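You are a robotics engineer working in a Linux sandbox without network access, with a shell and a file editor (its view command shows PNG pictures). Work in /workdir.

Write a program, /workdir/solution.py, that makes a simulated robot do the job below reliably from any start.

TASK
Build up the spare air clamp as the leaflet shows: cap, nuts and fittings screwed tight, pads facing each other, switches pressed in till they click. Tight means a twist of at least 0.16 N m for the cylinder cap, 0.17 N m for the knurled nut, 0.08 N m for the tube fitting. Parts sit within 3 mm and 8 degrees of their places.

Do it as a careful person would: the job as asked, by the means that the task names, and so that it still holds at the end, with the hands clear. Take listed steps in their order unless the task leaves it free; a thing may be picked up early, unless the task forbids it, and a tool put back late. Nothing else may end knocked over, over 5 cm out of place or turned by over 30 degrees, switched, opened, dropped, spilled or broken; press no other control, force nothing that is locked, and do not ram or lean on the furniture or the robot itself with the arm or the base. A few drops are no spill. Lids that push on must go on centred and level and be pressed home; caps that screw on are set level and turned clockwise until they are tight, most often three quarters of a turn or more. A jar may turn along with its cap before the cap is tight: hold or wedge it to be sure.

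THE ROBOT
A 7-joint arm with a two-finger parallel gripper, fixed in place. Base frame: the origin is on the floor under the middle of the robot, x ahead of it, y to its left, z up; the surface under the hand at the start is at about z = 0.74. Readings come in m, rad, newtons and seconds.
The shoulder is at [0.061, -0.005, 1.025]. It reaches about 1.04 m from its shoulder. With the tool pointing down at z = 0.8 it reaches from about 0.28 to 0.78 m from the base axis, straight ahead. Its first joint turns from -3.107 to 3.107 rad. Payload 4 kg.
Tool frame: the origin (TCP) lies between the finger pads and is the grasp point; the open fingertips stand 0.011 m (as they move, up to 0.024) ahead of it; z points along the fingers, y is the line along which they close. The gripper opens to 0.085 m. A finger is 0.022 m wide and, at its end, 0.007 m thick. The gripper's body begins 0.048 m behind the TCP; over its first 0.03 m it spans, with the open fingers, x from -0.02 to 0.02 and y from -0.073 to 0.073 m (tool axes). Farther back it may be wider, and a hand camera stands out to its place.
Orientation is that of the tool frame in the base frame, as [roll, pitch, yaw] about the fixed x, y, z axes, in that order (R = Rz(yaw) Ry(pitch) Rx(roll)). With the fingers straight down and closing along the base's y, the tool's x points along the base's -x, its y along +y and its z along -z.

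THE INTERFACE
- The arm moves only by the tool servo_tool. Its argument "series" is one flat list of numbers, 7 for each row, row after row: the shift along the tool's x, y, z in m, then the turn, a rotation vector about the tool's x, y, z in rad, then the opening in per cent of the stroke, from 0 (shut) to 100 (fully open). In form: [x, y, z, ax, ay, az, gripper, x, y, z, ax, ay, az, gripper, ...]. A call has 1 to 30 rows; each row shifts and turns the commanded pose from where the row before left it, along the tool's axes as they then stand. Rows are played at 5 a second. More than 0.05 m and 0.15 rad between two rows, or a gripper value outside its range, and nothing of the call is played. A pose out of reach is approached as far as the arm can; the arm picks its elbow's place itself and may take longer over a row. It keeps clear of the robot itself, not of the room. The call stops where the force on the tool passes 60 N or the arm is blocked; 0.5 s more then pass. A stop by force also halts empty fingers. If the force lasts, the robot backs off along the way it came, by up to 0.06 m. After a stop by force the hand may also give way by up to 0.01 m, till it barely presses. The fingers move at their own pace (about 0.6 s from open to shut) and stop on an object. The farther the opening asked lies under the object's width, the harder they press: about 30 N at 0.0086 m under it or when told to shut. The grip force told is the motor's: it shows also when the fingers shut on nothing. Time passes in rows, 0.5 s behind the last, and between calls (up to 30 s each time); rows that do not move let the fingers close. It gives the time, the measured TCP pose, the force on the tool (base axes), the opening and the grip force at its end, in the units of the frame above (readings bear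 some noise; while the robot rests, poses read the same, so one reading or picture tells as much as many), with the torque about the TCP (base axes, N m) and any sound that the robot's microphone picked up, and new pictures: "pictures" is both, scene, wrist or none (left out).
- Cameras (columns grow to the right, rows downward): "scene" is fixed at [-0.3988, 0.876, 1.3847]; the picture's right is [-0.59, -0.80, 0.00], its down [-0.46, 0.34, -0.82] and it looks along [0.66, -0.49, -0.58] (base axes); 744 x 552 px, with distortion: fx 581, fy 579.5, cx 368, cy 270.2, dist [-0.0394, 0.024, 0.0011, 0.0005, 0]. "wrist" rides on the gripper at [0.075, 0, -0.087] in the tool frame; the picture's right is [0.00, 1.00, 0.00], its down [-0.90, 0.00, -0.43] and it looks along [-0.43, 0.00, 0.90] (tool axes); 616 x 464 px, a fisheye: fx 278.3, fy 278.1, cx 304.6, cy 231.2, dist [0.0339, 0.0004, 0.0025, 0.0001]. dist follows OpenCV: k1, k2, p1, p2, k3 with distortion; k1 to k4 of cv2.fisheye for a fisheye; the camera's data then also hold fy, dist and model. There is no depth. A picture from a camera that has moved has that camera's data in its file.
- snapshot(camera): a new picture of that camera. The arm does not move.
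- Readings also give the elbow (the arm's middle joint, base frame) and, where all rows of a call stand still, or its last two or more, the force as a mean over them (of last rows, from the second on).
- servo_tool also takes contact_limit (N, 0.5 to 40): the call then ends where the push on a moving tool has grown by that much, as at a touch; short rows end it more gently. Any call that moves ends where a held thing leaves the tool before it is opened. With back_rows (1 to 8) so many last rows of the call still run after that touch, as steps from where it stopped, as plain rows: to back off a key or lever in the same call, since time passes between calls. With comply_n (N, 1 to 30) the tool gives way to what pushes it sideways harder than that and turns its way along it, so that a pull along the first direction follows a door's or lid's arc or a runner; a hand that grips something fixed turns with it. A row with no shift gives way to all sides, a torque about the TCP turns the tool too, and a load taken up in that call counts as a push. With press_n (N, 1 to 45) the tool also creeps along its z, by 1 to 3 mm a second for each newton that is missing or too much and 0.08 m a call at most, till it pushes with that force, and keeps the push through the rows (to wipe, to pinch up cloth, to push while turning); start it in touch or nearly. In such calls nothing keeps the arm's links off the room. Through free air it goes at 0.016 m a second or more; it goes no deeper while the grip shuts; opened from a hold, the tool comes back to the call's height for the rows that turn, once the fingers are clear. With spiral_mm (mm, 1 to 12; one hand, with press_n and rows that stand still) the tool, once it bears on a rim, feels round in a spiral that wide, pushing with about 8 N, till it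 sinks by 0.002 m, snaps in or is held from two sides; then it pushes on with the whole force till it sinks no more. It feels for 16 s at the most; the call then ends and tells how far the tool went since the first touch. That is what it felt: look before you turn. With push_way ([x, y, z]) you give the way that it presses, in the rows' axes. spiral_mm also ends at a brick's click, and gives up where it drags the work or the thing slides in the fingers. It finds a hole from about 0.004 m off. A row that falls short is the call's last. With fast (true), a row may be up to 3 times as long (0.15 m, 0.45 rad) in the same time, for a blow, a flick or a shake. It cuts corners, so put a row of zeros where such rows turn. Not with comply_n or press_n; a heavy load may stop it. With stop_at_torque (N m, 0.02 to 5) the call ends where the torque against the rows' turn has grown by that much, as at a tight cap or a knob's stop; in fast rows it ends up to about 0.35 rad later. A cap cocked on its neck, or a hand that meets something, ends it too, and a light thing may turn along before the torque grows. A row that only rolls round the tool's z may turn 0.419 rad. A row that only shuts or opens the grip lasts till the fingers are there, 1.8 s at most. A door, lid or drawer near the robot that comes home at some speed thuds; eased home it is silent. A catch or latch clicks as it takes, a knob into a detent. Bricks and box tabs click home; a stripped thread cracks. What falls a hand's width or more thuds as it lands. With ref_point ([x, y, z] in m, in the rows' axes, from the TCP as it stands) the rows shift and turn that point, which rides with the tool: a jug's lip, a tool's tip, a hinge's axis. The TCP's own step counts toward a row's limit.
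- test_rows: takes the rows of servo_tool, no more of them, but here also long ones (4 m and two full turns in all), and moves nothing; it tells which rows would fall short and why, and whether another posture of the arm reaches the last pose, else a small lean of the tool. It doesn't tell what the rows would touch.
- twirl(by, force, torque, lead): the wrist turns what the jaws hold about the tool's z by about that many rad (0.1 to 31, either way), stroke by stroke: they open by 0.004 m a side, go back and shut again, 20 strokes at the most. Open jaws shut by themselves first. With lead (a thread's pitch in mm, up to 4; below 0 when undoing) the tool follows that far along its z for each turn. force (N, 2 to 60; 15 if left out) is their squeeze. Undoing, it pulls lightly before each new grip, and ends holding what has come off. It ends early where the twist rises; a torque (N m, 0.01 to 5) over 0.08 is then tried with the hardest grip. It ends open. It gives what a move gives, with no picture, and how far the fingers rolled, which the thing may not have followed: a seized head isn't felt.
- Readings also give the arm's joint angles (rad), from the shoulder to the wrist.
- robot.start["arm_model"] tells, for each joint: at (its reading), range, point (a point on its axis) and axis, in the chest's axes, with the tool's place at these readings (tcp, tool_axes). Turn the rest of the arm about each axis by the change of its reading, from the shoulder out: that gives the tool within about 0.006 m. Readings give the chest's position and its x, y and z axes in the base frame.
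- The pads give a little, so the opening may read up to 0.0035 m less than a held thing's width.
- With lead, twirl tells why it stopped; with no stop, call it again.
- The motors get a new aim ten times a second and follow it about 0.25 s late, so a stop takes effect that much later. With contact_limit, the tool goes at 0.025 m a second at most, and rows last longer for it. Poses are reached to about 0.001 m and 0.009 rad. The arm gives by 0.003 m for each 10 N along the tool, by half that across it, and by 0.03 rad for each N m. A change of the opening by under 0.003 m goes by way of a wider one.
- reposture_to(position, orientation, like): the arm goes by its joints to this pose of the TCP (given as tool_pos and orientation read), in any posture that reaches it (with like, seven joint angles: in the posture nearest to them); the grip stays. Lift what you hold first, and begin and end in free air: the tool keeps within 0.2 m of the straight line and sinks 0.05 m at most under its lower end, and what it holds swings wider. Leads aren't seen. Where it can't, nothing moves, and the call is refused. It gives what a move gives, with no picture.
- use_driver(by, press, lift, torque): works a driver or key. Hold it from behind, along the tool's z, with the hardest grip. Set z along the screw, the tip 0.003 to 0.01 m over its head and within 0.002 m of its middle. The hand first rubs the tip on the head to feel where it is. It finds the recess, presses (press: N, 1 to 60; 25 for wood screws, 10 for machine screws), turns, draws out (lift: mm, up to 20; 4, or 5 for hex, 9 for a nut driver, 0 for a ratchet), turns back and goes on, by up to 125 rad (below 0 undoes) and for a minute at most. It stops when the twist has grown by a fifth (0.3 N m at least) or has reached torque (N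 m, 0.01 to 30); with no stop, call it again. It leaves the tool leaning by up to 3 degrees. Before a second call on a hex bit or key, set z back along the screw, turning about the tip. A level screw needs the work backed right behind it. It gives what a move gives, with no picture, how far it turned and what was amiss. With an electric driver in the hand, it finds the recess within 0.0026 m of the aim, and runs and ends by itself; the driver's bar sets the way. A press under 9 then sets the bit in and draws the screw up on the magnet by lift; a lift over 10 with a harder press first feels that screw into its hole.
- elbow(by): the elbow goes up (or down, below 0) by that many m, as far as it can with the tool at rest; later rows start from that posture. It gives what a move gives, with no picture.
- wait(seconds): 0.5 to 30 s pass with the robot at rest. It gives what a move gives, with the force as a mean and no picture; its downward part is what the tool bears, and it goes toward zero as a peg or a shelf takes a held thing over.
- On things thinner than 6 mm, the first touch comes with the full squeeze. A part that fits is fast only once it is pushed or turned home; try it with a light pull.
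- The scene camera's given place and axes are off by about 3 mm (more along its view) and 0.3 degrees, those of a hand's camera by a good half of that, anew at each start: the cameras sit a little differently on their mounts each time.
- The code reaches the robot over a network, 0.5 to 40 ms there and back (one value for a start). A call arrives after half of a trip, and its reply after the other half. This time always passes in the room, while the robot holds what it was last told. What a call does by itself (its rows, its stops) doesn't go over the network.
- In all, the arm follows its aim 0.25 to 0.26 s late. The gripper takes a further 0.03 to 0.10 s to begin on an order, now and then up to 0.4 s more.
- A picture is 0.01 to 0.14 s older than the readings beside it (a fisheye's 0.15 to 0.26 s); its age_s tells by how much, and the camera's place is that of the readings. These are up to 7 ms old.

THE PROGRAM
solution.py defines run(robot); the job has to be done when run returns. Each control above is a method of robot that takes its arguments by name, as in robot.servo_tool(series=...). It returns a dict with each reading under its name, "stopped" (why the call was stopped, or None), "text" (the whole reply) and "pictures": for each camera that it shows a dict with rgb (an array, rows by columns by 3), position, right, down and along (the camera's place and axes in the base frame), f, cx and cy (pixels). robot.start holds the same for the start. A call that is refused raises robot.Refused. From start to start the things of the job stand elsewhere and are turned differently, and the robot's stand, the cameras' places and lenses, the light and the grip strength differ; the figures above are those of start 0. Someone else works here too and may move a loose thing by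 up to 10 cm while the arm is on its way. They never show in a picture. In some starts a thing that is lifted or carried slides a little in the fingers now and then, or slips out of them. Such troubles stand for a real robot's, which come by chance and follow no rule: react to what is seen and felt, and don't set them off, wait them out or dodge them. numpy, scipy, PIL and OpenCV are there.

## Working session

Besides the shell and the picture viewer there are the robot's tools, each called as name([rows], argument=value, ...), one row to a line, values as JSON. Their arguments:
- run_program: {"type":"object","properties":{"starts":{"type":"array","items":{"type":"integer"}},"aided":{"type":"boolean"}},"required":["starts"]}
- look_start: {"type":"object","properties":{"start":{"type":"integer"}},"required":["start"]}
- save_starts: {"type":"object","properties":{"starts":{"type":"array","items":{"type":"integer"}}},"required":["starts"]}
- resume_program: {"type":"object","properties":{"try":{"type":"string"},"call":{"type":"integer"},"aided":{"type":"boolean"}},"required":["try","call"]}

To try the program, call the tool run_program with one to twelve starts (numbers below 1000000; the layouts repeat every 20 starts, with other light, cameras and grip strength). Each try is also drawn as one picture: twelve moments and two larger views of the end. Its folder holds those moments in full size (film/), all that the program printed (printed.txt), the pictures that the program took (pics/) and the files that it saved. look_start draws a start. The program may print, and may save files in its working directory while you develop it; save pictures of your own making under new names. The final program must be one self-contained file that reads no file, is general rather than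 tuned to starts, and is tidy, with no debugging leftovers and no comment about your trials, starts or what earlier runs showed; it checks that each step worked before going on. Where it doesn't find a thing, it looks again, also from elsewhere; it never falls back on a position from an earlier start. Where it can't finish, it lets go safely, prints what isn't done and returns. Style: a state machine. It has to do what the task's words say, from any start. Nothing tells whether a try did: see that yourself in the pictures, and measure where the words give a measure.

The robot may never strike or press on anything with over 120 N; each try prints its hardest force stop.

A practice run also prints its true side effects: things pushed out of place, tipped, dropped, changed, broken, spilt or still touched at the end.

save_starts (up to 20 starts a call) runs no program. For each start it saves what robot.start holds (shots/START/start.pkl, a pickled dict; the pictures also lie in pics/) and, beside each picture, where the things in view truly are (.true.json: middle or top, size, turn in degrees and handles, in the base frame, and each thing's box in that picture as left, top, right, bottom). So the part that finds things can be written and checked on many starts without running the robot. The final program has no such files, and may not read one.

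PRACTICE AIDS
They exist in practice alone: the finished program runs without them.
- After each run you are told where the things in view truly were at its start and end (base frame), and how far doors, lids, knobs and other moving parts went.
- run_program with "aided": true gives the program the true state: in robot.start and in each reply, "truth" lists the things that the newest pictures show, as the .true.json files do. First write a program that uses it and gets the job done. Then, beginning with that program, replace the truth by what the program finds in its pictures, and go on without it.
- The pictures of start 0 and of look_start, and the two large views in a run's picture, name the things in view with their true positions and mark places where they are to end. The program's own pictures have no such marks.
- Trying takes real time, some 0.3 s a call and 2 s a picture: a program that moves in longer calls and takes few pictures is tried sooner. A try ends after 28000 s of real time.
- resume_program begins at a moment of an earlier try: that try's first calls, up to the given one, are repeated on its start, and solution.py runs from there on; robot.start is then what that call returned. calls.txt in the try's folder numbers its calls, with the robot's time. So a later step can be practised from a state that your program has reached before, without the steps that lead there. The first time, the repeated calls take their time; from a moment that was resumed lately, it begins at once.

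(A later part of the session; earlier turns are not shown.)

View /workdir/runs/030_start67/film.png

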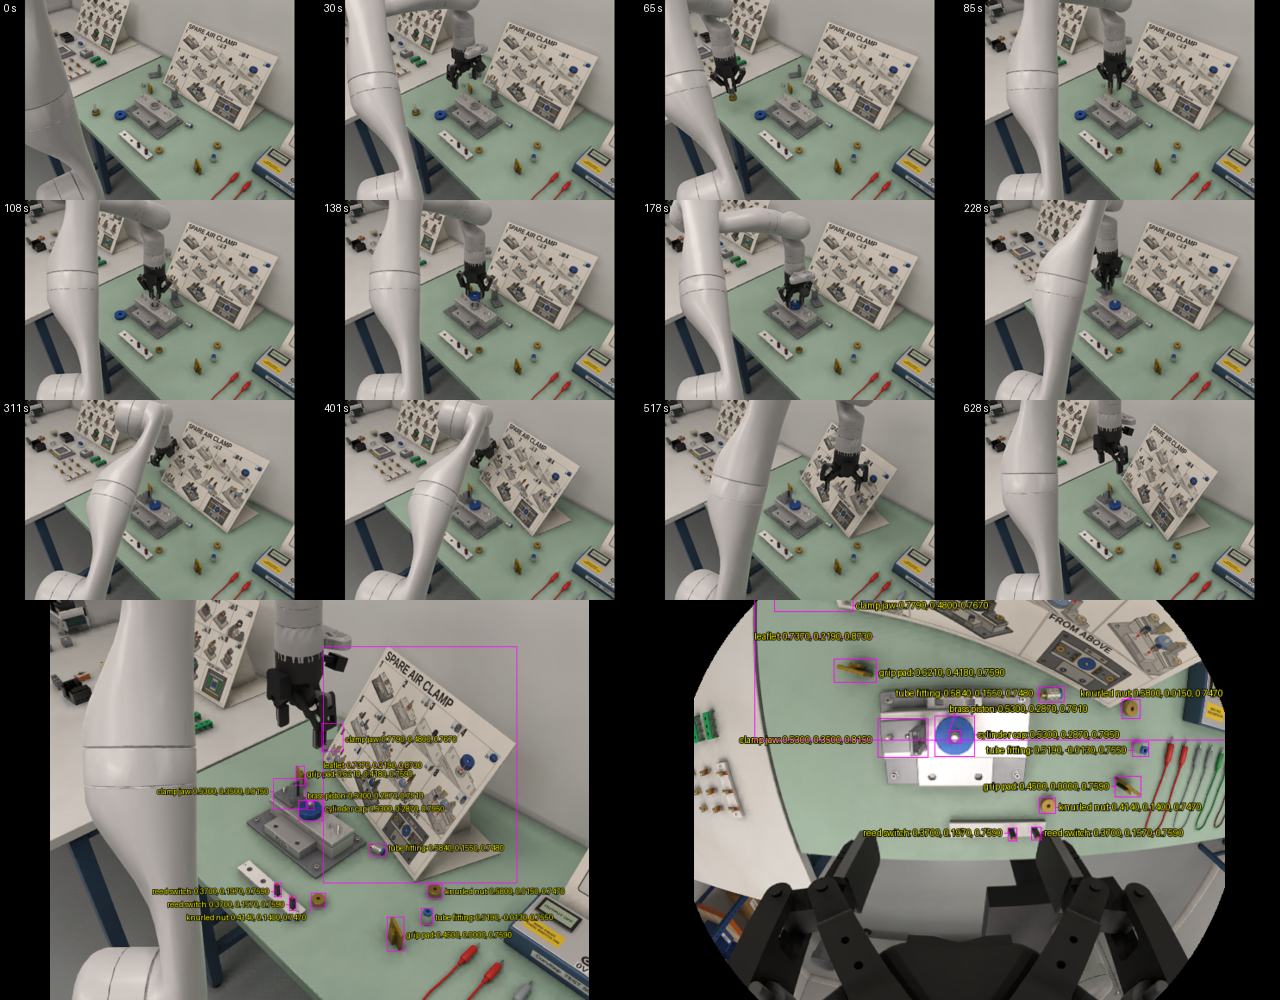

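```bash
cd /workdir && cat src/p5_bench.py src/p1_things.py
```

```text
# ---------------------------------------------------------------- planning

HOVER = 75 * MM
ROOM = 12 * MM
DRAG = 35 * MM
LEANS = np.arange(-60, 46, 7.5) * DEG
SKEWS = np.arange(-30, 31, 15) * DEG
PROBE = Shape(rods=[(0, 0, 2, 0, 10, '')], step=10)


def tool_for(T, grip, side=1, lean=0.0, edge=0):
    """The tool's pose to take a part at T. With edge at 1 or -1 a corner of the pads takes it."""
    axis = side * T[:3, :3] @ grip.axis
    axes = facing(np.arctan2(-axis[0], axis[1]), lean)
    on_pads = (6.5 * MM * edge, 0, fingertip(grip.width) - (6 - 1.5 * abs(edge)) * MM)
    return pose(apply(T, grip.point), turn(swing(axes[:, 1], axis)) @ axes) @ pose(-np.array(on_pads))


@dataclass
class Seat:
    """The place of a part on the clamp. The hand is free to turn a round part by arc to either side."""
    kind: Kind
    pose: np.ndarray
    arc: float = 0.0

    @property
    def first_stroke(self):
        return min(self.arc, 0.6) if self.kind.thread else 0.0

    def at(self, height, yaw=0.0):
        """The part's pose with its foot at this height over the table, in mm."""
        return self.pose @ flat(0, 0, (height - self.kind.seated) * MM, yaw)

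    def bears(self, thing):
        """Whether the thing stands in or on the seat."""
        return thing.upright and length((thing.pose - self.pose)[:2, 3]) < 3 * MM

    def may_hold(self, thing):
        """Whether the thing looks as if it had slid in."""
        off = (thing.pose - self.at(self.kind.home))[:3, 3]
        return thing.down[2] < -0.97 and length(off[:2]) < 4 * MM and off[2] < (self.kind.slack + 1) * MM

    def is_filled_by(self, thing):
        return bool(thing) and self.bears(thing) and abs((thing.pose - self.pose)[2, 3]) < 3.5 * MM


@dataclass
class Grasp:
    """A way to pick up a thing. hold is the thing's pose in the tool's frame.

    goal is the thing as it is to be set down, if it can't be fitted from this hold.
    """
    thing: Thing
    grip: Grip
    tool: np.ndarray
    hold: np.ndarray
    opening: float
    cost: float
    goal: Thing = None


class Bench:
    """What is known of the table: the clamp, the leaflet, the mat's outline, the loose and the fitted things."""

    def __init__(self, clamp):
        self.clamp, self.leaflet, self.mat = clamp, None, None
        self.loose, self.fitted = [], {}

    def bodies(self, *but):
        return [body for body in (self.clamp, self.leaflet, *self.fitted.values(), *self.loose)
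                if body and body not in but]

    def room(self, tool, width, load=None, but=None):
        """How near the hand and its load come to anything on the table."""
        others = self.bodies(but)
        gap = hand(tool, width).gap(others)
        return Body(load.shape, tool @ load.pose).gap(others, gap) if load else gap

    def inside(self, point):
        """How far the point is inside of the mat's outline."""
        return cv2.pointPolygonTest(np.float32(self.mat / MM), point[:2] / MM, True) * MM

    def search(self, views, centre, half, cell, kinds):
        """Things of these kinds that the views show and that aren't known yet."""
        known = self.bodies(self.leaflet)
        return find_things(lay_out(views, centre, half, cell, self.mat, self.leaflet, known), kinds, known)

    def sightings(self, views, kind):
        """A few points at which a thing of this kind may lie unnoticed."""
        known = self.bodies(self.leaflet)
        return sightings(lay_out(views, self.clamp.middle, 0.5, 2 * MM, self.mat, self.leaflet, known), kind)[:4]

    def identify(self, views, kind, point, expected=None):
        known = self.bodies(self.leaflet)
        plans = lay_out(views, point, 0.2, 1.5 * MM, self.mat, self.leaflet, known)
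        return identify_in_space(plans, kind, point, known, expected)

    def take_stock(self, views, kinds, wide):
        """Finds the leaflet, the mat within wide of the clamp, and the loose things of these kinds.

        Returns those that are not where one was known to be.
        """
        centre, before = self.clamp.pose[:3, 3], self.loose
        plans = [Plan(view, centre, 0.5, 3 * MM) for view in views]
        self.leaflet = find_leaflet(plans, self.clamp) or self.leaflet
        self.mat = mat_outline(plans, self.clamp, wide)
        seen = [settle(views, thing, self.bodies(thing)) for thing in before]
        self.loose = [thing for thing in seen if thing.score > 0.5]
        missing = Counter(kinds) - Counter(thing.kind for thing in self.loose)
        self.loose += self.search(views, centre, 0.5, 2 * MM, list(missing.elements()))
        return [thing for thing in self.loose
                if not (thing.upright and any(length(thing.middle - old.middle) < 2 * MM for old in before))]

    def refresh(self, view, centre, target=None):
        """Brings the loose things round the centre up to date. Returns the target as it now stands, if it is seen."""
        missing, renewed = [], {}
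        for thing in list(self.loose):
            if thing.kind is RACK or length((thing.middle - centre)[:2]) > 170 * MM:
                continue
            cover = self.bodies(thing)
            if thing is target or in_sight(view, thing, cover):
                self.loose.remove(thing)
                seen = polish([view], settle([view], thing, cover), cover)
                if thing is target and thing.kind is PAD and abs(thing.down[0]) < 0.5:
                    seen = right_way_round(view, seen, cover)
                if seen.score > 0.45:
                    renewed[thing] = seen
                    self.loose.append(seen)
                else:
                    missing.append(thing)
        found = self.search([view], centre, 0.22, 1.5 * MM, [thing.kind for thing in missing]) if missing else []
        for thing in missing:
            alike = [other for other in found if other.kind is thing.kind]
            if alike:
                renewed[thing] = min(alike, key=lambda other: length(other.middle - thing.middle))
                found.remove(renewed[thing])
            if alike or thing is not target:
                self.loose.append(renewed.get(thing, thing))
        return renewed.get(target)

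    def seat(self, kind, index):
        x, y, yaw = kind.seats[index]
        T = self.clamp.pose @ flat(x * MM, y * MM, kind.seated * MM, yaw * DEG)
        if kind is PAD:
            T = self.fitted[JAW, index].pose @ inverse(self.seat(JAW, index).pose) @ T
        if not kind.round:
            return Seat(kind, T)
        grip, runs = kind.grips[0], [[]]
        lowest = T[:3, 3] + UP * (0 if kind.thread else kind.home - kind.seated) * MM
        for heading in azimuth(T[:3, 3]) + np.arange(40, 321, 5) * DEG:
            tool = tool_for(flat(*lowest, heading), grip)
            if reachable(tool) and self.room(tool, grip.width + 8 * MM) > 2 * MM:
                runs[-1].append(heading)
            else:
                runs.append([])
        run = max(runs, key=len) or [yaw_of(T) + np.pi / 2]
        return Seat(kind, flat(*T[:3, 3], np.mean(run)), np.ptp(run) / 2)

    def route(self, start, roll, goal, width, load=None):
        """Poses from start to goal that keep clear of everything, or None."""
        def clear(poses, room):
            return (all(0.25 < posture(T).span < FULL_SPAN + 5 * MM and leeway(T) > least for T in poses)
                    and all(self.room(T, width, load) >= room for T in poses))

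        def high(poses):
            bodies = [body for T in poses for body in (hand(T, width), load and Body(load.shape, T @ load.pose))]
            return min(body.bottom for body in bodies if body) > TABLE + 58 * MM

        def via(T, height, pull, plumb):
            T = turned(T, -tilt_and_heading(T)[0] * plumb, T[:3, 3])
            return raised(shifted(T, turn(UP * azimuth(T[:3, 3])) @ (-pull, 0, 0)), height - T[2, 3])

        top, least = max(start[2, 3], goal[2, 3]), min(0, leeway(start), leeway(goal)) - 0.05
        vias = [(start, goal)] + [(via(start, top + rise, *way), via(goal, top + rise, *way))
                                  for *way, rise in product((0, 0.05, 0.1), (0, 1), (0, 0.03, 0.06, 0.1))]
        near = 0.7 * min(ROOM, self.room(start, width, load), self.room(goal, width, load))
        for a, b in vias:
            across = between(a, b, ROOM, roll)
            if high(across) and clear(across, ROOM) and clear(between(start, a, ROOM) + between(b, goal, ROOM), near):
                legs = between(start, a, 30 * MM), between(a, b, 40 * MM, roll), between(b, goal, 25 * MM)
                return [*legs[0], a, *legs[1], b, *legs[2]]
        return None

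    def grasp(self, thing, T, grip, side, lean, skew):
        """A way to take the thing, seen as standing at T, or None. The fingers turn it by skew as they shut."""
        T = turned(T, UP * skew, apply(T, grip.point))
        tools = []
        for edge in grip.edges:
            low = tool_for(T, grip, side, lean, edge)
            if not (reachable(low) and reachable(shifted(low, UP * 30 * MM))):
                continue
            least = max(0, 1.5 * MM - headroom(low, grip.width))
            for lift in least + np.array((0,) if thing.upright else (0, 2, 4, 6)) * MM:
                tool = shifted(low, UP * lift)
                x, _, z = apply(inverse(tool) @ T, grip.point)
                if (depth := min(11 * MM - abs(x), fingertip(grip.width) - z)) > 0.4 * MM:
                    tools.append((0.3 * abs(edge) + 50 * lift + max(0, 1.5 - depth / (2 * MM)), tool))
        spares = (np.array((16, 8)) + 24 * abs(skew)) * MM
        for (cost, tool), spare in product(sorted(tools, key=lambda pair: pair[0]), spares):
            room = self.room(tool, grip.width + spare, but=thing)
            if (room > 1.5 * MM and hand(tool, grip.width + spare).gap([thing]) > 1 * MM
                    and (thing.upright or self.room(tool, grip.width, but=thing) > 0.5 * MM)):
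                cost += ((3 * MM / room) ** 2 + 4 * MM / spare + abs(lean) + 6 * abs(skew) + 0.5 * (side < 0)
                         + 0.1 * abs(posture(tool).roll) + 3 * abs(tool[2, 1]))
                return Grasp(thing, grip, tool, inverse(tool) @ T, grip.width + spare, cost)
        return None

    def grasps(self, thing, grips, leans, skews=(0,)):
        """The ways to take the thing with these grips, leans and skews, the best first."""
        kind = thing.kind
        if abs(thing.down[2]) > 0.8:
            spins = 2 * np.pi * np.arange(kind.spins) / kind.spins
        else:
            spins = np.array((0, -30, 30) if kind.round else (0,)) * DEG
        sides = (1,) if kind.round and len(spins) == kind.spins else SIDES
        found = [self.grasp(thing, T, grip, *way)
                 for T, grip, *way in product([thing.pose @ flat(0, 0, 0, spin) for spin in spins], grips, sides, leans,
                                              skews if thing.upright and not kind.round else (0,))
                 if abs(T[2, :3] @ grip.axis) < 0.6]
        return sorted(filter(None, found), key=lambda grasp: grasp.cost)

    def suits(self, seat, hold, but):
        """Whether a part in this hold can be brought home."""
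        kind = seat.kind
        width = kind.grips[0].width + 8 * MM
        tools = [seat.at(kind.home, yaw) @ inverse(hold) for yaw in (0, -seat.first_stroke)]
        return (all(reachable(tool) and self.room(tool, width, but=but) > 1.5 * MM for tool in tools)
                and reachable(seat.at(kind.rim + 15) @ inverse(hold)))

    def on_seat(self, view, seat, heights):
        """The part as the view shows it in its seat, with its foot at about one of these heights, or None."""
        cover = [Body(CLAMP.shape, shifted(self.clamp.pose, -UP * 2 * MM)), *self.fitted.values()]
        things = [Thing.of(seat.kind, seat.at(height)) for height in heights]
        if seat.kind is JAW:
            things = [settle([view], thing, cover) for thing in things]
        seen = max((locate_on_seat(view, thing, cover) for thing in things), key=lambda thing: thing.score)
        colour, _ = likeness([Plan(view, seen.middle, 0.22, 1.5 * MM)], seen)
        return seen if seen.score + colour / 2 > seat.kind.sure else None

    def spots(self, thing):
        """A few free places on the mat to set the thing down, well within reach."""
        rated = []
        for x, y in product(np.arange(-200, 121, 40) * MM, np.arange(-280, 281, 40) * MM):
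            spot = apply(self.clamp.pose, (x, y, 0))
            room = min(self.inside(spot), Body(PROBE, pose(spot)).gap(self.bodies(thing), 80 * MM))
            if room > thing.shape.radius + 12 * MM:
                rated.append((0.3 * remoteness(spot) + 0.05 * length(spot - thing.middle) - room, spot))
        spots = []
        for _, spot in sorted(rated, key=lambda pair: pair[0]):
            if all(length(spot - other) > 70 * MM for other in spots):
                spots.append(spot)
        return spots[:4]

    def goals(self, thing, hold, width, rests, spots):
        """The thing as it could be let go from this hold, to rest in these ways at these spots."""
        slant = thing.kind.slant * DEG
        for down in rests:
            way = hold[:3, :3] @ down
            lean = np.arctan2(way[0], way[2])
            lean -= np.clip(lean - np.clip(lean, -50 * DEG, 40 * DEG), -slant, slant)
            for spot, bearing in product(spots if abs(way[1]) < 0.1 else (), (180, 135, 225, 90, 270, 45, 315, 0)):
                T = pose(axes=facing(azimuth(spot) + bearing * DEG, lean)) @ hold
                body = Body(thing.shape, T)
                T = shifted(T, spot - (*body.middle[:2], body.bottom))
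                fall = -1.5 * MM - headroom(T @ inverse(hold), width)
                if fall > (0 if down[2] < -0.9 else 6 * MM):
                    break
                T = shifted(T, UP * max(fall, 0))
                tool = T @ inverse(hold)
                if (reachable(tool) and reachable(shifted(tool, UP * HOVER))
                        and self.room(tool, width + 12 * MM, but=thing) > 8 * MM):
                    yield Thing.of(thing.kind, T)

    def plan(self, thing, seat, moves, spots):
        """The first grasp of a way to bring the thing home that sets it down this often on the way, or None."""
        kind = thing.kind
        if moves == 0:
            grasps = (grasp for lean in (0, 3, 8, 15, 25) if thing.upright
                      for grasp in self.grasps(thing, kind.grips[:1], {-lean * DEG, lean * DEG}))
            return next((grasp for grasp in grasps if self.suits(seat, grasp.hold, thing)), None)
        rests = [down for down in kind.rests if down[2] < (-0.9, 0.8, 2)[moves - 1]]
        options = (replace(grasp, goal=goal, cost=grasp.cost + 2 * lean_of(goal.pose @ inverse(grasp.hold)) ** 2)
                   for grasp in self.grasps(thing, kind.grips, LEANS, SKEWS)
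                   for goal in islice(self.goals(thing, grasp.hold, grasp.grip.width, rests, spots), 4))
        return next((grasp for grasp in sorted(islice(options, 200), key=lambda grasp: grasp.cost)[:12]
                     if self.without(thing).plan(grasp.goal.settled, seat, moves - 1, spots)), None)

    def drag(self, thing):
        """The tool's first pose and its shift to draw the thing into the open under the shut fingertips, or None."""
        others, corners = self.bodies(thing), apply(thing.pose, thing.shape.corners)
        top = corners[:, 2].max()
        crest = np.array([*corners[corners[:, 2] > top - 2 * MM, :2].mean(0), top])
        rated = []
        for way in [turn(UP * angle) @ AHEAD for angle in np.arange(0, 360, 22.5) * DEG]:
            path = [Body(thing.shape, shifted(thing.pose, way * DRAG * u + UP * 1 * MM)) for u in np.linspace(0, 1, 9)]
            free = max(body.overlap(others) for body in path) <= path[0].overlap(others)
            if free and self.inside(path[-1].middle) > 25 * MM:
                rated.append((path[-1].gap(others, 40 * MM) - 0.3 * remoteness(path[-1].middle), way))
        for _, way in sorted(rated, key=lambda pair: -pair[0]):
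            for lean, ahead, quarter in product((0, -20, 20), (0, 6, 9.5), range(4)):
                axes = facing(np.arctan2(way[1], way[0]) + quarter * np.pi / 2, lean * DEG)
                tool = pose(crest + way * ahead * MM, axes) @ pose((-9 * MM * np.sign(lean), 0, -fingertip(0)))
                tools = [shifted(tool, way * DRAG * u) for u in np.linspace(0, 1, 4)]
                if (ahead < (10 if quarter % 2 == lean == 0 else 7)
                        and all(reachable(T) and self.room(T, 0, but=thing) > 1.5 * MM for T in tools)):
                    return tool, way * DRAG
        return None

    def without(self, thing):
        bench = copy(self)
        bench.loose = [other for other in self.loose if other is not thing]
        return bench

    def choose(self, things, seat):
        """The easiest grasp that helps to bring one of these things home, or None."""
        for moves in range(4):
            plans = [self.plan(thing, seat, moves, self.spots(thing) if moves else ()) for thing in things]
            if any(plans):
                return min(filter(None, plans), key=lambda grasp: grasp.cost)
        return None


# ---------------------------------------------------------------- the things of the job

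SIDES = (1, -1)
POSE_DOWN = np.diag([-1.0, 1.0, -1.0])


def fingertip(width):
    """How far the fingertips stand ahead of the TCP at this opening."""
    return np.interp(width / MM, (0, 26, 40, 51, 70, 85), (23.9, 23.7, 22.5, 20.8, 16.3, 10.9)) * MM


@lru_cache(None)
def hand_shape(width_mm):
    half, tip = width_mm / 2, fingertip(width_mm * MM) / MM
    boxes = [(-21, 21, -63 - half / 3.5, 63 + half / 3.5, -110, -48, 0, ''),
             (-20, 20, -49 - half * 0.62, 49 + half * 0.62, -48, tip - 55, 0, ''),
             (62, 100, -16, 16, -128, -77, 0, ''), (25, 78, -54, 54, -185, -125, 0, ''),
             (-62, -30, -22, 22, -130, -85, 0, '')]
    for s in SIDES:
        boxes += [(-11, 11, s * half, s * (half + 7.5), tip - 38, tip, 0, ''),
                  (-11, 11, s * (half + 7.5), s * (half + 15), tip - 38, tip - 6, 0, ''),
                  (-19.5, 19.5, s * half, s * (half + 16), tip - 56, tip - 38, 0, ''),
                  (-14, 14, s * (half + 15), s * (half + 35), tip - 56, tip - 36, 0, '')]
    rods = [(0, 0, 42, z - 55, z, '') for z in range(-80, -330, -55)]
    return Shape(boxes, rods, step=6)


def hand(tool, width):
    return Body(hand_shape(round(width / MM)), tool)


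def headroom(tool, width):
    """How far the hand is over the table. All of it but the fingers counts as lower than it is."""
    corners = hand_shape(round(width / MM)).corners
    return (apply(tool, corners)[:, 2] - 8 * MM * (corners[:, 2] < -30 * MM)).min() - TABLE


@dataclass
class Grip:
    """A way to hold a part: the point between the pads, the best way for the tool's y, and the width there.

    edges tells where on the pads the point may lie: 0 is their middle, 1 and -1 are their corners.
    """
    point: tuple
    axis: np.ndarray
    width: float
    edges: tuple = (0, 1, -1)

    def __post_init__(self):
        self.point, self.width = np.array(self.point) * MM, self.width * MM


@dataclass
class Thread:
    turns: float
    lead: float
    tight: float


@dataclass(eq=False)
class Kind:
    """A sort of thing. Lengths are in mm.

    rests: the directions that can face down on the table, the proper one first.
    grips: the first is the one to fit it with. spins: in how many turns about its upright axis it looks the same.
    seats: (x, y, yaw) of its places on the clamp. Its foot first meets the clamp at the height rim,
    slides down to home, give or take slack, and ends at seated. push is the force for sliding it in.
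    sure: how well its edges and colours must show for it to count as seen in its place.
    slant: how many degrees off level it may be let go.
    """
    name: str
    colour: str
    shape: Shape
    rests: tuple = (-UP,)
    grips: tuple = ()
    spins: int = 1
    seats: tuple = ()
    rim: float = 0
    home: float = 0
    slack: float = 0
    seated: float = 0
    push: float = 8
    sure: float = 0.4
    slant: float = 0
    thread: Thread = None

    @property
    def round(self):
        return self.spins > 2

    def resting(self, down, x=0.0, y=0.0, yaw=0.0):
        """Its pose with this direction on the table and its middle over (x, y)."""
        T = pose(axes=turn(UP * yaw) @ turn(swing(down, -UP)))
        middle = apply(T, self.shape.middle)
        return shifted(T, (x - middle[0], y - middle[1], TABLE - Body(self.shape, T).bottom))


CLAMP = Kind('clamp body', 'grey', Shape(
    boxes=[(-81, 54.5, -104, 104, 0, 8, 1, 'grey'), (-30, 30, -91.2, 91.2, 8, 48, 1, 'grey'),
           (-75.3, -30, -50.8, 50.8, 8, 30, 1, 'grey'), (30, 48, -34, 34, 8, 40, 1, 'grey')],
    rods=[(0, 0, 19.1, 48, 56, 'grey')] + [(0, s * 78, 2.85, 48, 70, 'grey') for s in SIDES]
    + [(0, s * 56, 2.4, 48, 59, 'grey') for s in SIDES],
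    rings=[(0, 0, 16, 56, 1)] + [(-62.2, s * 32, 5, 30, 1) for s in SIDES],
    frames=[(34.8, 42.8, s * 14, s * 24, 40, 1) for s in SIDES], step=2))
RACK = Kind('switch rack', 'white', Shape(boxes=[(-14, 14, -80, 80, 0, 12, 0.5, 'white')], step=2), spins=2)
RACK_FLOOR = 3 * MM
LEAFLET = Shape(boxes=[(0, 150, -218, 218, 0, 332, 0, 'white')], step=8)
LEAFLET_LEAN = 36 * DEG

PISTON = Kind(
    'piston', 'brass', Shape(rods=[(0, 0, 15.5, 0, 14, 'brass'), (0, 0, 6, 14, 50, 'steel')], step=1),
    rests=(-UP, unit(AHEAD + 0.264 * UP)),
    grips=(Grip((0, 0, 40), LEFT, 12), Grip((0, 0, 9), LEFT, 30.5), Grip((0, 0, 28), LEFT, 12),
           Grip((0, 0, 25), UP, 50)),
    spins=24, seats=((0, 0, 0),), rim=56, home=26, slack=8, seated=26, sure=0.05, slant=15)
SPRING = Kind(
    'spring', 'wire', Shape(rods=[(0, 0, 8.8, 0, 15, 'wire')], rings=[(0, 0, 7.1, 15, 1)], step=1),
    rests=(-UP, AHEAD), grips=(Grip((0, 0, 11), LEFT, 17.5), Grip((0, 0, 7.5), UP, 15)),
    spins=24, seats=((0, 0, 0),), rim=76, home=57, slack=3, seated=40, push=4, sure=0.78)
COILS = Shape(rods=[(0, 0, 8.8, 0, 15, 'wire')], step=1,
              rings=[(0, 0, 7.1, 15, 1), (0, 0, 7.1, 0, -1)] + [(0, 0, 8.8, z, 0) for z in (3, 6, 9, 12)])
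CAP = Kind(
    'cylinder cap', 'blue',
    Shape(rods=[(0, 0, 23, 0, 14, 'blue')], rings=[(0, 0, 6.55, 14, 1), (0, 0, 19.3, 0, -1)], step=1),
    rests=(-UP, UP, AHEAD), grips=(Grip((0, 0, 10), LEFT, 45.5), Grip((0, 0, 7), LEFT, 45.5), Grip((0, 0, 7), UP, 14)),
    spins=24, seats=((0, 0, 0),), rim=68, home=52.5, slack=2, seated=48, push=10, thread=Thread(3, 1.5, 0.16))
JAW = Kind(
    'jaw', 'grey',
    Shape(boxes=[(-28, 28, -20, 20, 0, 8, 0.5, 'grey'), (-28.3, -17.3, -13, 13, 8, 22, 0.4, 'grey'),
                 (-21.2, -17.3, -13, 13, 22, 54, 0.4, 'grey')]
          + [(-28.3, -21.2, s * 8.85, s * 13, 22, 54, 0.3, 'grey') for s in SIDES]
          + [(-28.3, -25.7, s * 4.6, s * 8.85, 22, 54, 0.3, 'grey') for s in SIDES],
          rings=[(x, 0, r, z, facing) for x, r in ((16, 3.5), (-6, 3)) for z, facing in ((8, 1), (0, -1))], step=1),
    rests=(-UP, LEFT, -LEFT, -AHEAD, unit(AHEAD + UP)),
    grips=(Grip((-22.8, 0, 40), -LEFT, 26), Grip((-22.8, 0, 40), AHEAD, 11), Grip((-22.8, 0, 28), LEFT, 26),
           Grip((-10, 0, 5), LEFT, 40), Grip((8, 0, 4), UP, 8)),
    seats=((0, 62, 90), (0, -62, -90)), rim=70, home=48, slack=5, seated=48, push=4, sure=0.8, slant=35)
NUT = Kind(
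    'knurled nut', 'brass',
    Shape(rods=[(0, 0, 6.7, 0, 4.3, 'brass'), (0, 0, 11.9, 4.3, 14, 'brass')],
          rings=[(0, 0, 3.2, 14, 1), (0, 0, 3.2, 0, -1)], step=1),
    rests=(-UP, UP, AHEAD), grips=(Grip((0, 0, 10), LEFT, 23.5), Grip((0, 0, 7), LEFT, 23.5), Grip((0, 0, 7), UP, 14)),
    spins=24, seats=((0, 78, 0), (0, -78, 0)), rim=70, home=62, slack=3, seated=56, push=6, thread=Thread(6, 1.0, 0.17))
PAD = Kind(
    'grip pad', 'brass',
    Shape(boxes=[(1, 6, -20, 20, 0, 38, 0.3, 'brass'), (-2.35, 1, -4, 4, 0, 30, 0.1, 'brass'),
                 (-6, -2.35, -7.8, 7.8, 0, 30, 0.2, 'brass')], step=1),
    rests=(-UP, AHEAD, -AHEAD),
    grips=(Grip((3.5, 0, 26), LEFT, 40), Grip((0, 0, 22), AHEAD, 12), Grip((2.5, 0, 22), LEFT, 40),
           Grip((2.5, 0, 19), UP, 38)),
    seats=((0, 34.4, -90), (0, -34.4, 90)), rim=102, home=70, slack=6, seated=70, sure=0.3)
FITTING = Kind(
    'tube fitting', 'blue',
    Shape(rods=[(0, 0, 4.5, 0, 7, 'brass'), (0, 0, 8.2, 7, 24.3, 'steel'), (0, 0, 7.2, 24.3, 30, 'blue')],
          rings=[(0, 0, 3, 30, 1)], step=1),
    rests=(-UP, AHEAD, UP), grips=(Grip((0, 0, 18), LEFT, 16.8), Grip((0, 0, 15), UP, 30)),
    spins=24, seats=((-62.2, 32, 0), (-62.2, -32, 0)), rim=30, home=26, slack=1.8, seated=23, push=6, sure=0.6,
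    thread=Thread(3, 1.0, 0.08))
SWITCH = Kind(
    'reed switch', 'black',
    Shape(boxes=[(-3.4, 3.4, -4.45, 4.45, 0, 32.2, 0.2, 'black'), (-2.15, 2.15, -3.2, 3.2, 32.2, 33, 0, 'red')],
          step=1),
    rests=(-UP, AHEAD, LEFT),
    grips=(Grip((0, 0, 28.5), -LEFT, 9, (-1,)), Grip((0, 0, 22), AHEAD, 7), Grip((0, 0, 22), LEFT, 9),
           Grip((0, 0, 16.5), UP, 33, (0, 1, -1, 1.4, -1.4))),
    spins=2, seats=((38.8, 19, 0), (38.8, -19, 0)), rim=40, home=26, slack=1, seated=26, sure=0.25)
PARTS = (PISTON, SPRING, CAP, JAW, NUT, PAD, FITTING, SWITCH)


@dataclass(eq=False)
class Thing(Body):
    kind: Kind = None
    score: float = 0.0

    @classmethod
    def of(cls, kind, T, score=0.0):
        return cls(kind.shape, T, kind, score)

    @property
    def down(self):
        return -self.pose[2, :3]

    @property
    def upright(self):
        return self.pose[2, 2] > 0.9999

    @property
    def settled(self):
        """The thing, tipped over its lowest corner into the nearest of its ways to rest."""
        down = max(self.kind.rests, key=lambda rest: rest @ self.down)
        corners = apply(self.pose, self.shape.corners)
        tipped = turned(self.pose, swing(self.pose[:3, :3] @ down, -UP), corners[corners[:, 2].argmin()])
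        return Thing.of(self.kind, shifted(tipped, UP * (TABLE - Body(self.shape, tipped).bottom)), self.score)
```

```bash
cd /workdir && ls dev && cat dev/t13.py && ls runs/030_start67 | head -20 && ls runs/030_start67/*.pkl | wc -l && grep -n "snap\|^[A-Z]" runs/030_start67/printed.txt | sed -n '75,110p' | cut -c1-100; grep -n -B12 -A14 "^PRESS" runs/030_start71/printed.txt | cut -c1-260
```

```text
a1.py
arm0.py
base.py
c1.py
calib.pkl
cases.pkl
clamps.pkl
core.py
d1.py
d2.py
d3.py
d4.py
d5.py
dl.py
e1.py
e10.py
e11.py
e12.py
e2.py
e3.py
e4.py
e5.py
e6.py
e7.py
e8.py
e9.py
ed.py
env.py
fit0.pkl
fit1.pkl
fit10.pkl
fit11.pkl
fit12.pkl
fit13.pkl
fit14.pkl
fit17.pkl
fit18.pkl
fit19.pkl
fit2.pkl
fit21.pkl
fit22.pkl
fit23.pkl
fit24.pkl
fit25.pkl
fit26.pkl
fit27.pkl
fit28.pkl
fit30.pkl
fit31.pkl
fit32.pkl
fit34.pkl
fit35.pkl
fit36.pkl
fit37.pkl
fit39.pkl
fit4.pkl
fit40.pkl
fit44.pkl
fit45.pkl
fit48.pkl
fit5.pkl
fit51.pkl
fit52.pkl
fit54.pkl
fit59.pkl
fit6.pkl
fit60.pkl
fit62.pkl
fit65.pkl
fit67.pkl
fit69.pkl
fit71.pkl
fit72.pkl
fit73.pkl
fit74.pkl
fit76.pkl
fit77.pkl
fit79.pkl
fit83.pkl
fit84.pkl
fit85.pkl
fit87.pkl
fit88.pkl
fix004.pkl
fix006.pkl
fix19.pkl
h.py
lab.py
leaflets.pkl
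m2.py
m3.py
m4.py
m5.py
measure.py
p1.py
prof.py
s1.py
s2.py
t1.py
t10.py
t11.py
t12.py
t13.py
t14.py
t15.py
t16.py
t17.py
t18.py
t19.py
t2.py
t3.py
t4.py
t5.py
t6.py
t7.py
t8.py
t9.py
tq.py
util.py
only=1
exec(open('/workdir/dev/t7.py').read())
def bench_of(n):
    C, G = cal[n]; b = Bench(Thing.of(CLAMP, C)); b.leaflet = Body(LEAFLET, L[n])
    b.mat = apply(C, [(-0.235,-0.37,0),(0.4,-0.37,0),(0.4,0.325,0),(-0.235,0.325,0)])[:, :2]
    b.loose = true_things(n) + [Thing.of(RACK, C @ flat(-0.16,-0.07,0))]
    return b
def rel(b, T): return f"({(apply(inverse(b.clamp.pose), T[:3,3])*1000).round()} h{wrap(tilt_and_heading(T)[1]-yaw_of(b.clamp.pose))/DEG:.0f} l{np.arctan2(-T[2,0], -T[2,2])/DEG:.0f})"
if __name__ != 'lib' and len(sys.argv) > 1:
  for n in eval(sys.argv[1]):
    b = bench_of(n); t0 = time.time(); out = []
    T = lookout(b.clamp.middle * (1,1,0) + UP*TABLE, yaw_of(b.clamp.pose) + np.pi, 0.22)
    for kind in PARTS:
      for i in range(len(kind.seats)):
        seat = b.seat(kind, i)
        if kind.thread and len(sys.argv) > 2: out.append(f'{kind.name} h{wrap(yaw_of(seat.pose)-yaw_of(b.clamp.pose))/DEG:.0f} arc {seat.arc/DEG:.0f}')
        while True:
            t = time.time(); g = b.choose([x for x in b.loose if x.kind is kind], seat)
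            if g is None: out.append(f'NO PLAN {kind.name}'); break
            H = raised(g.tool, HOVER)
            if b.route(T, posture(T)[3], H, g.opening) is None: out.append(f'NO ROUTE to {kind.name}')
            b.loose.remove(g.thing); load = Thing.of(kind, g.hold)
            if g.cost > 1.2 or g.goal: out.append(f'{kind.name} c{g.cost:.1f} {rel(b, g.tool)} {time.time()-t:.0f}s' + (f' -> {rel(b, g.goal.pose @ inverse(g.hold))}' if g.goal else ''))
            T = shifted(g.goal.pose @ inverse(g.hold), UP*HOVER) if g.goal else raised(seat.at(kind.rim) @ inverse(g.hold), (122 - kind.rim) * MM)
            if b.route(H, posture(H)[3], T, g.grip.width, load) is None: out.append(f'NO ROUTE with {kind.name}')
            if g.goal: b.loose.append(g.goal)
            else: break
        b.fitted[kind, i] = Thing.of(kind, seat.pose)
    print(n, round(time.time() - t0), 's', ' | '.join(out), flush=True)
calls.txt
film
film.png
pics
printed.txt
progress.txt
snap000.pkl
snap001.pkl
snap002.pkl
snap003.pkl
snap004.pkl
snap005.pkl
snap006.pkl
snap007.pkl
snap008.pkl
snap009.pkl
snap010.pkl
snap011.pkl
snap012.pkl
snap013.pkl
63
196:    snap 31
198:    snap 32
200:CHOOSE jaw t369
201:DRAG jaw t369
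203:RECOVER jaw t369
206:SURVEY jaw t403
208:    snap 33
210:    snap 34
212:    snap 35
214:    snap 36
216:    snap 37
218:    snap 38
220:    snap 39
222:    snap 40
224:EXAMINE jaw t434
225:CHOOSE jaw t434
226:EXAMINE jaw t434
228:    snap 41
230:    snap 42
232:    snap 43
234:    snap 44
236:CHOOSE jaw t458
237:DRAG jaw t458
239:RECOVER jaw t458
242:SURVEY jaw t492
244:    snap 45
246:    snap 46
248:    snap 47
250:    snap 48
252:    snap 49
254:    snap 50
256:    snap 51
258:    snap 52
260:EXAMINE jaw t526
261:CHOOSE jaw t526
262:EXAMINE jaw t526
555-    snap 41
556-  LOAD reed switch shift -0.5 score 0.38
557-INSERT reed switch t1023
558-    t1024 n3 p[44.8 18.7 99.3] foot[37.2 18.5 51.5] e[-0.9 -1.3 -0.5] F[1.2, -0.3, 0.7] Tz0.05 o9.2/20.8 
559-    t1025 n4 p[46.7 19.8 94.7] foot[39.1 19.5 46.9] e[-0.8 -0.3 -0.5] F[0.0, 0.7, -1.0] Tz-0.03 o9.2/20.6 
560-    t1026 n3 p[46.3 19.5 92.2] foot[38.8 19.3 44.4] e[-1.  -0.2 -0.1] F[-0.1, -0.7, 0.0] Tz-0.02 o9.2/20.6 
561-    t1028 n3 p[46.7 19.5 89.7] foot[39.1 19.3 41.9] e[-0.9  0.1 -0.3] F[0.3, -1.0, -0.1] Tz-0.03 o9.2/21.2 
562-    t1031 n17 p[46.2 19.5 73.6] foot[38.6 19.3 25.8] e[-1.3 -0.3 -0. ] F[-1.1, -0.5, -0.6] Tz0.04 o9.2/20.8 heard: snap | stopped in row 16: TOUCH
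563-RELEASE reed switch t1031
564-    t1032 n1 p[46.3 19.4 73.4] foot[38.8 19.2 25.6] e[-1.1 -0.3  2.8] F[-1.1, -2.1, 4.9] Tz0.04 o9.2/20.5 
565-    t1033 n1 p[46.2 19.4 73.5] foot[38.6 19.2 25.7] e[-1.2 -0.4  2.9] F[1.1, 1.4, 0.3] Tz-0.02 o16.9/0.1 heard: pop
566-    t1035 n7 p[ 47.8  19.3 146.6] e[0.  0.8 1. ] F[0.3, -1.4, 0.1] Tz0.03 o16.9/0.0 
567:PRESS reed switch t1035
568-    t1036 n1 p[ 47.7  19.6 146.4] e[-0.3  0.9  0.8] F[-0.1, 0.6, -0.5] Tz-0.02 o0.1/15.7 
569-    t1039 n6 p[44.8 19.5 98. ] e[-0.8  0.   0.2] F[0.4, 0.7, -0.1] Tz0.01 o0.1/16.5 
570-    t1040 n6 p[44.6 18.7 88.9] e[-0.8 -0.7  1.2] F[-0.1, 0.4, 0.3] Tz0.01 o0.1/15.9 
571-    t1044 n15 p[45.5 19.3 82.9] e[-0.6  0.3 -0. ] F[-0.9, -0.3, 2.5] Tz0.0 o0.1/10.5 heard: snap | stopped in row 14: TOUCH
572-    t1046 n7 p[ 45.1  18.4 158.3] e[-0.3 -0.6  0.4] F[1.0, 0.0, 0.5] Tz0.0 o0.1/16.4 
573-CHECK reed switch t1046
574-    snap 42
575-  SEAT reed switch at[38.8 19.  24.1] yaw 0.0 score 0.77
576-CHOOSE reed switch t1047
577-APPROACH reed switch t1047
578-    t1050 n10 p[-153.7  -90.4  125.3] e[ 0.3 -0.5 -0.5] F[-0.9, -0.7, 0.1] Tz0.04 o24.8/0.0 
579-    snap 43
580-  SEEN reed switch moved[0.2 0.3 0. ] score 0.74
581-  GRASP[-153.  -90.   51.] g0 l0 r-0 d4.5 open 25 cost 0.6 cpu 0
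```

```bash
cd /workdir && cat src/p0_core.py
```

```text
"""Builds up the spare air clamp: finds the parts with the cameras and fits them in the leaflet's order."""
from collections import Counter, namedtuple
from copy import copy
from dataclasses import dataclass, replace
from enum import Enum, auto
from functools import cached_property, lru_cache
from itertools import islice, product

import cv2
import numpy as np
from scipy.spatial.transform import Rotation

cv2.setNumThreads(1)
MM = 1e-3
DEG = np.pi / 180
AHEAD, LEFT, UP = np.eye(3)
TABLE = 0.74


# ---------------------------------------------------------------- poses

def turn(vector):
    return cv2.Rodrigues(np.asarray(vector, float))[0]


def turn_of(matrix):
    return Rotation.from_matrix(matrix).as_rotvec()


def swing(a, b):
    """The shortest turn that takes direction a to direction b."""
    axis = np.cross(a, b)
    sine = np.linalg.norm(axis)
    return (axis / sine if sine > 1e-9 else LEFT) * np.arctan2(sine, np.dot(a, b))


def pose(position=(0, 0, 0), axes=None):
    T = np.eye(4)
    T[:3, 3] = position
    if axes is not None:
        T[:3, :3] = axes
    return T


def flat(x, y, z, yaw=0.0):
    return pose((x, y, z), turn(UP * yaw))


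def inverse(T):
    return pose(-T[:3, :3].T @ T[:3, 3], T[:3, :3].T)


def apply(T, points):
    return np.asarray(points, float) @ T[:3, :3].T + T[:3, 3]


def shifted(T, by):
    return pose(T[:3, 3] + by, T[:3, :3])


def turned(T, vector, about):
    R = turn(vector)
    return pose(about + R @ (T[:3, 3] - about), R @ T[:3, :3])


def yaw_of(T):
    return np.arctan2(T[1, 0], T[0, 0])


def wrap(angle):
    return (angle + np.pi) % (2 * np.pi) - np.pi


def length(v):
    return np.linalg.norm(v, axis=-1)


def unit(v):
    return v / (length(v)[..., None] + 1e-12)


def ramp(value, low, high):
    """-1 up to low, 1 from high on."""
    return np.clip(2 * (value - low) / (high - low) - 1, -1, 1)


# ---------------------------------------------------------------- shapes

class Shape:
    """A rigid thing made of boxes and upright rods, given in mm.

    boxes: (x0, x1, y0, y1, z0, z1, edge radius, colour); rods: (x, y, radius, z0, z1, colour);
    rings (x, y, radius, z, facing) and frames (x0, x1, y0, y1, z, facing) are the rims of holes.
    """

    def __init__(self, boxes=(), rods=(), rings=(), frames=(), step=1.5):
        self.boxes = np.array([b[:6] for b in boxes], float).reshape(-1, 3, 2) * MM
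        self.rods = np.array([r[:5] for r in rods], float).reshape(-1, 5) * MM
        self.boxes.sort(axis=2)
        self.colours = [solid[-1] for solid in (*boxes, *rods)]
        self.step = step * MM
        curves, hulls = [], []
        for box, (*_, bevel, _) in zip(self.boxes, boxes):
            corners = np.stack(np.meshgrid(*box, indexing='ij'), -1).reshape(8, 3)
            hulls.append(corners)
            for a, b in [(corners[i], corners[i | bit]) for i in range(8) for bit in (1, 2, 4) if not i & bit]:
                curves.append(self.line(a, b, outward=np.sign(a - box.mean(1)) * (a == b), bevel=bevel * MM))
        for x, y, radius, z0, z1 in self.rods:
            curves += [self.circle(x, y, radius, z) for z in (z0, z1)]
            hulls.append(np.vstack([self.circle(x, y, radius, z, count=20)[:, :3] for z in (z0, z1)]))
        for *size, facing in rings:
            curves.append(self.circle(*np.array(size) * MM, facing))
        for *size, facing in frames:
            x0, x1, y0, y1, z = np.array(size) * MM
            corners = np.array([(x0, y0, z), (x1, y0, z), (x1, y1, z), (x0, y1, z)])
            curves += [self.line(corners[i - 1], corners[i], facing) for i in range(4)]
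        self.curves = np.vstack(curves)
        self.corners = np.vstack(hulls)
        self.owners = np.concatenate([np.full(len(hull), i) for i, hull in enumerate(hulls)])
        self.centres = np.array([hull.mean(0) for hull in hulls])
        self.wires = np.vstack([self.corners, self.curves[::max(1, round(3 / step)), :3]])
        self.middle = (self.corners.min(0) + self.corners.max(0)) / 2
        self.radius = length(self.corners - self.middle).max()

    def line(self, a, b, facing=0, outward=(0, 0, 0), bevel=0.0):
        """Rows of point, tangent, outward way, edge radius and facing along a straight edge."""
        count = max(1, int(length(b - a) / self.step))
        at = (np.arange(count)[:, None] + 1.0) / (count + 1)
        return np.hstack([a + at * (b - a), np.tile([*unit(b - a), *outward, bevel, facing], (count, 1))])

    def circle(self, x, y, radius, z, facing=0, count=None):
        count = count or max(16, int(2 * np.pi * radius / self.step))
        angle = np.arange(count) * 2 * np.pi / count
        c, s, o = np.cos(angle), np.sin(angle), np.zeros(count)
        return np.stack([x + radius * c, y + radius * s, z + o, -s, c, o, o, o, o, o, facing + o], 1)

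    def outline(self, eye):
        """Points on the edges as seen from eye, their tangents, and how far each can be relied on (0 if hidden)."""
        curves = [self.curves]
        for x, y, radius, z0, z1 in self.rods:
            dx, dy = eye[0] - x, eye[1] - y
            spread = np.arccos(min(1.0, radius / max(np.hypot(dx, dy), 1e-6)))
            for angle in np.arctan2(dy, dx) + np.array([-spread, spread]):
                foot = np.array([x + radius * np.cos(angle), y + radius * np.sin(angle), z0])
                curves.append(self.line(foot, foot + UP * (z1 - z0)))
        points, tangents, outward, bevel, facing = np.hsplit(np.vstack(curves), (3, 6, 9, 10))
        rays = unit(eye - points)
        seen = (facing[:, 0] == 0) | (facing[:, 0] * rays[:, 2] > 0.3)
        seen &= (np.abs((rays * tangents).sum(1)) < 0.95) & ~self.hides(points, eye)
        crease = ((outward * rays) > 0).sum(1, keepdims=True) == 2
        across = unit(np.cross(tangents, rays))
        bulge = np.where(crease, unit(outward), across * np.sign((across * outward).sum(1, keepdims=True)))
        trust = np.where(crease, 1 / (1 + (bevel / (0.6 * MM)) ** 2), 1)[:, 0] * np.where(facing[:, 0], 2, 1)
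        return points + bevel * (bulge - outward), tangents, seen * trust

    def hides(self, points, eye, grow=-0.04 * MM):
        """Which of the points lie behind the shape as seen from eye."""
        way = eye - points + 1e-9
        hidden = np.zeros(len(points), bool)
        for box in self.boxes:
            a, b = (box[:, 0] - grow - points) / way, (box[:, 1] + grow - points) / way
            hidden |= np.maximum(np.minimum(a, b).max(1), 0) < np.minimum(np.maximum(a, b).min(1), 1)
        for x, y, radius, z0, z1 in self.rods:
            off = points[:, :2] - (x, y)
            square = (way[:, :2] ** 2).sum(1)
            mid = -(off * way[:, :2]).sum(1) / square
            half = np.sqrt(np.maximum(mid ** 2 - ((off ** 2).sum(1) - (radius + grow) ** 2) / square, 0))
            a, b = (z0 - grow - points[:, 2]) / way[:, 2], (z1 + grow - points[:, 2]) / way[:, 2]
            enter = np.maximum(np.maximum(np.minimum(a, b), mid - half), 0)
            hidden |= enter < np.minimum(np.minimum(np.maximum(a, b), mid + half), 1)
        return hidden

    def distance(self, points, limit):
        """The least distance of the points from the shape, up to limit."""
        low, high = self.corners.min(0) - limit, self.corners.max(0) + limit
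        points = points[((points > low) & (points < high)).all(1)]
        if len(points) == 0:
            return limit
        gaps = [np.maximum(box[:, 0] - points, points - box[:, 1]) for box in self.boxes]
        gaps += [np.stack([np.hypot(points[:, 0] - x, points[:, 1] - y) - radius,
                           np.maximum(z0 - points[:, 2], points[:, 2] - z1)], 1) for x, y, radius, z0, z1 in self.rods]
        return min(limit, *(length(np.maximum(gap, 0)).min() for gap in gaps))


@dataclass(eq=False)
class Body:
    """A shape at a pose."""
    shape: Shape
    pose: np.ndarray

    @property
    def middle(self):
        return apply(self.pose, self.shape.middle)

    @property
    def bottom(self):
        return apply(self.pose, self.shape.corners)[:, 2].min()

    def overlap(self, others):
        """The share of its edges that lie well inside of other bodies or under the table."""
        points = apply(self.pose, self.shape.wires)
        inside = points[:, 2] < TABLE - 2 * MM
        for other in others:
            local = apply(inverse(other.pose), points)
            inside |= other.shape.hides(local, local + 1e-6, -2 * MM)
        return inside.mean()

    def gap(self, others, limit=15 * MM):
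        """The least distance to the other bodies, up to limit."""
        for other in others:
            if length(self.middle - other.middle) < self.shape.radius + other.shape.radius + limit:
                T = inverse(self.pose) @ other.pose
                limit = self.shape.distance(apply(T, other.shape.wires), limit)
                limit = other.shape.distance(apply(inverse(T), self.shape.wires), max(limit, 1e-6))
        return limit
```

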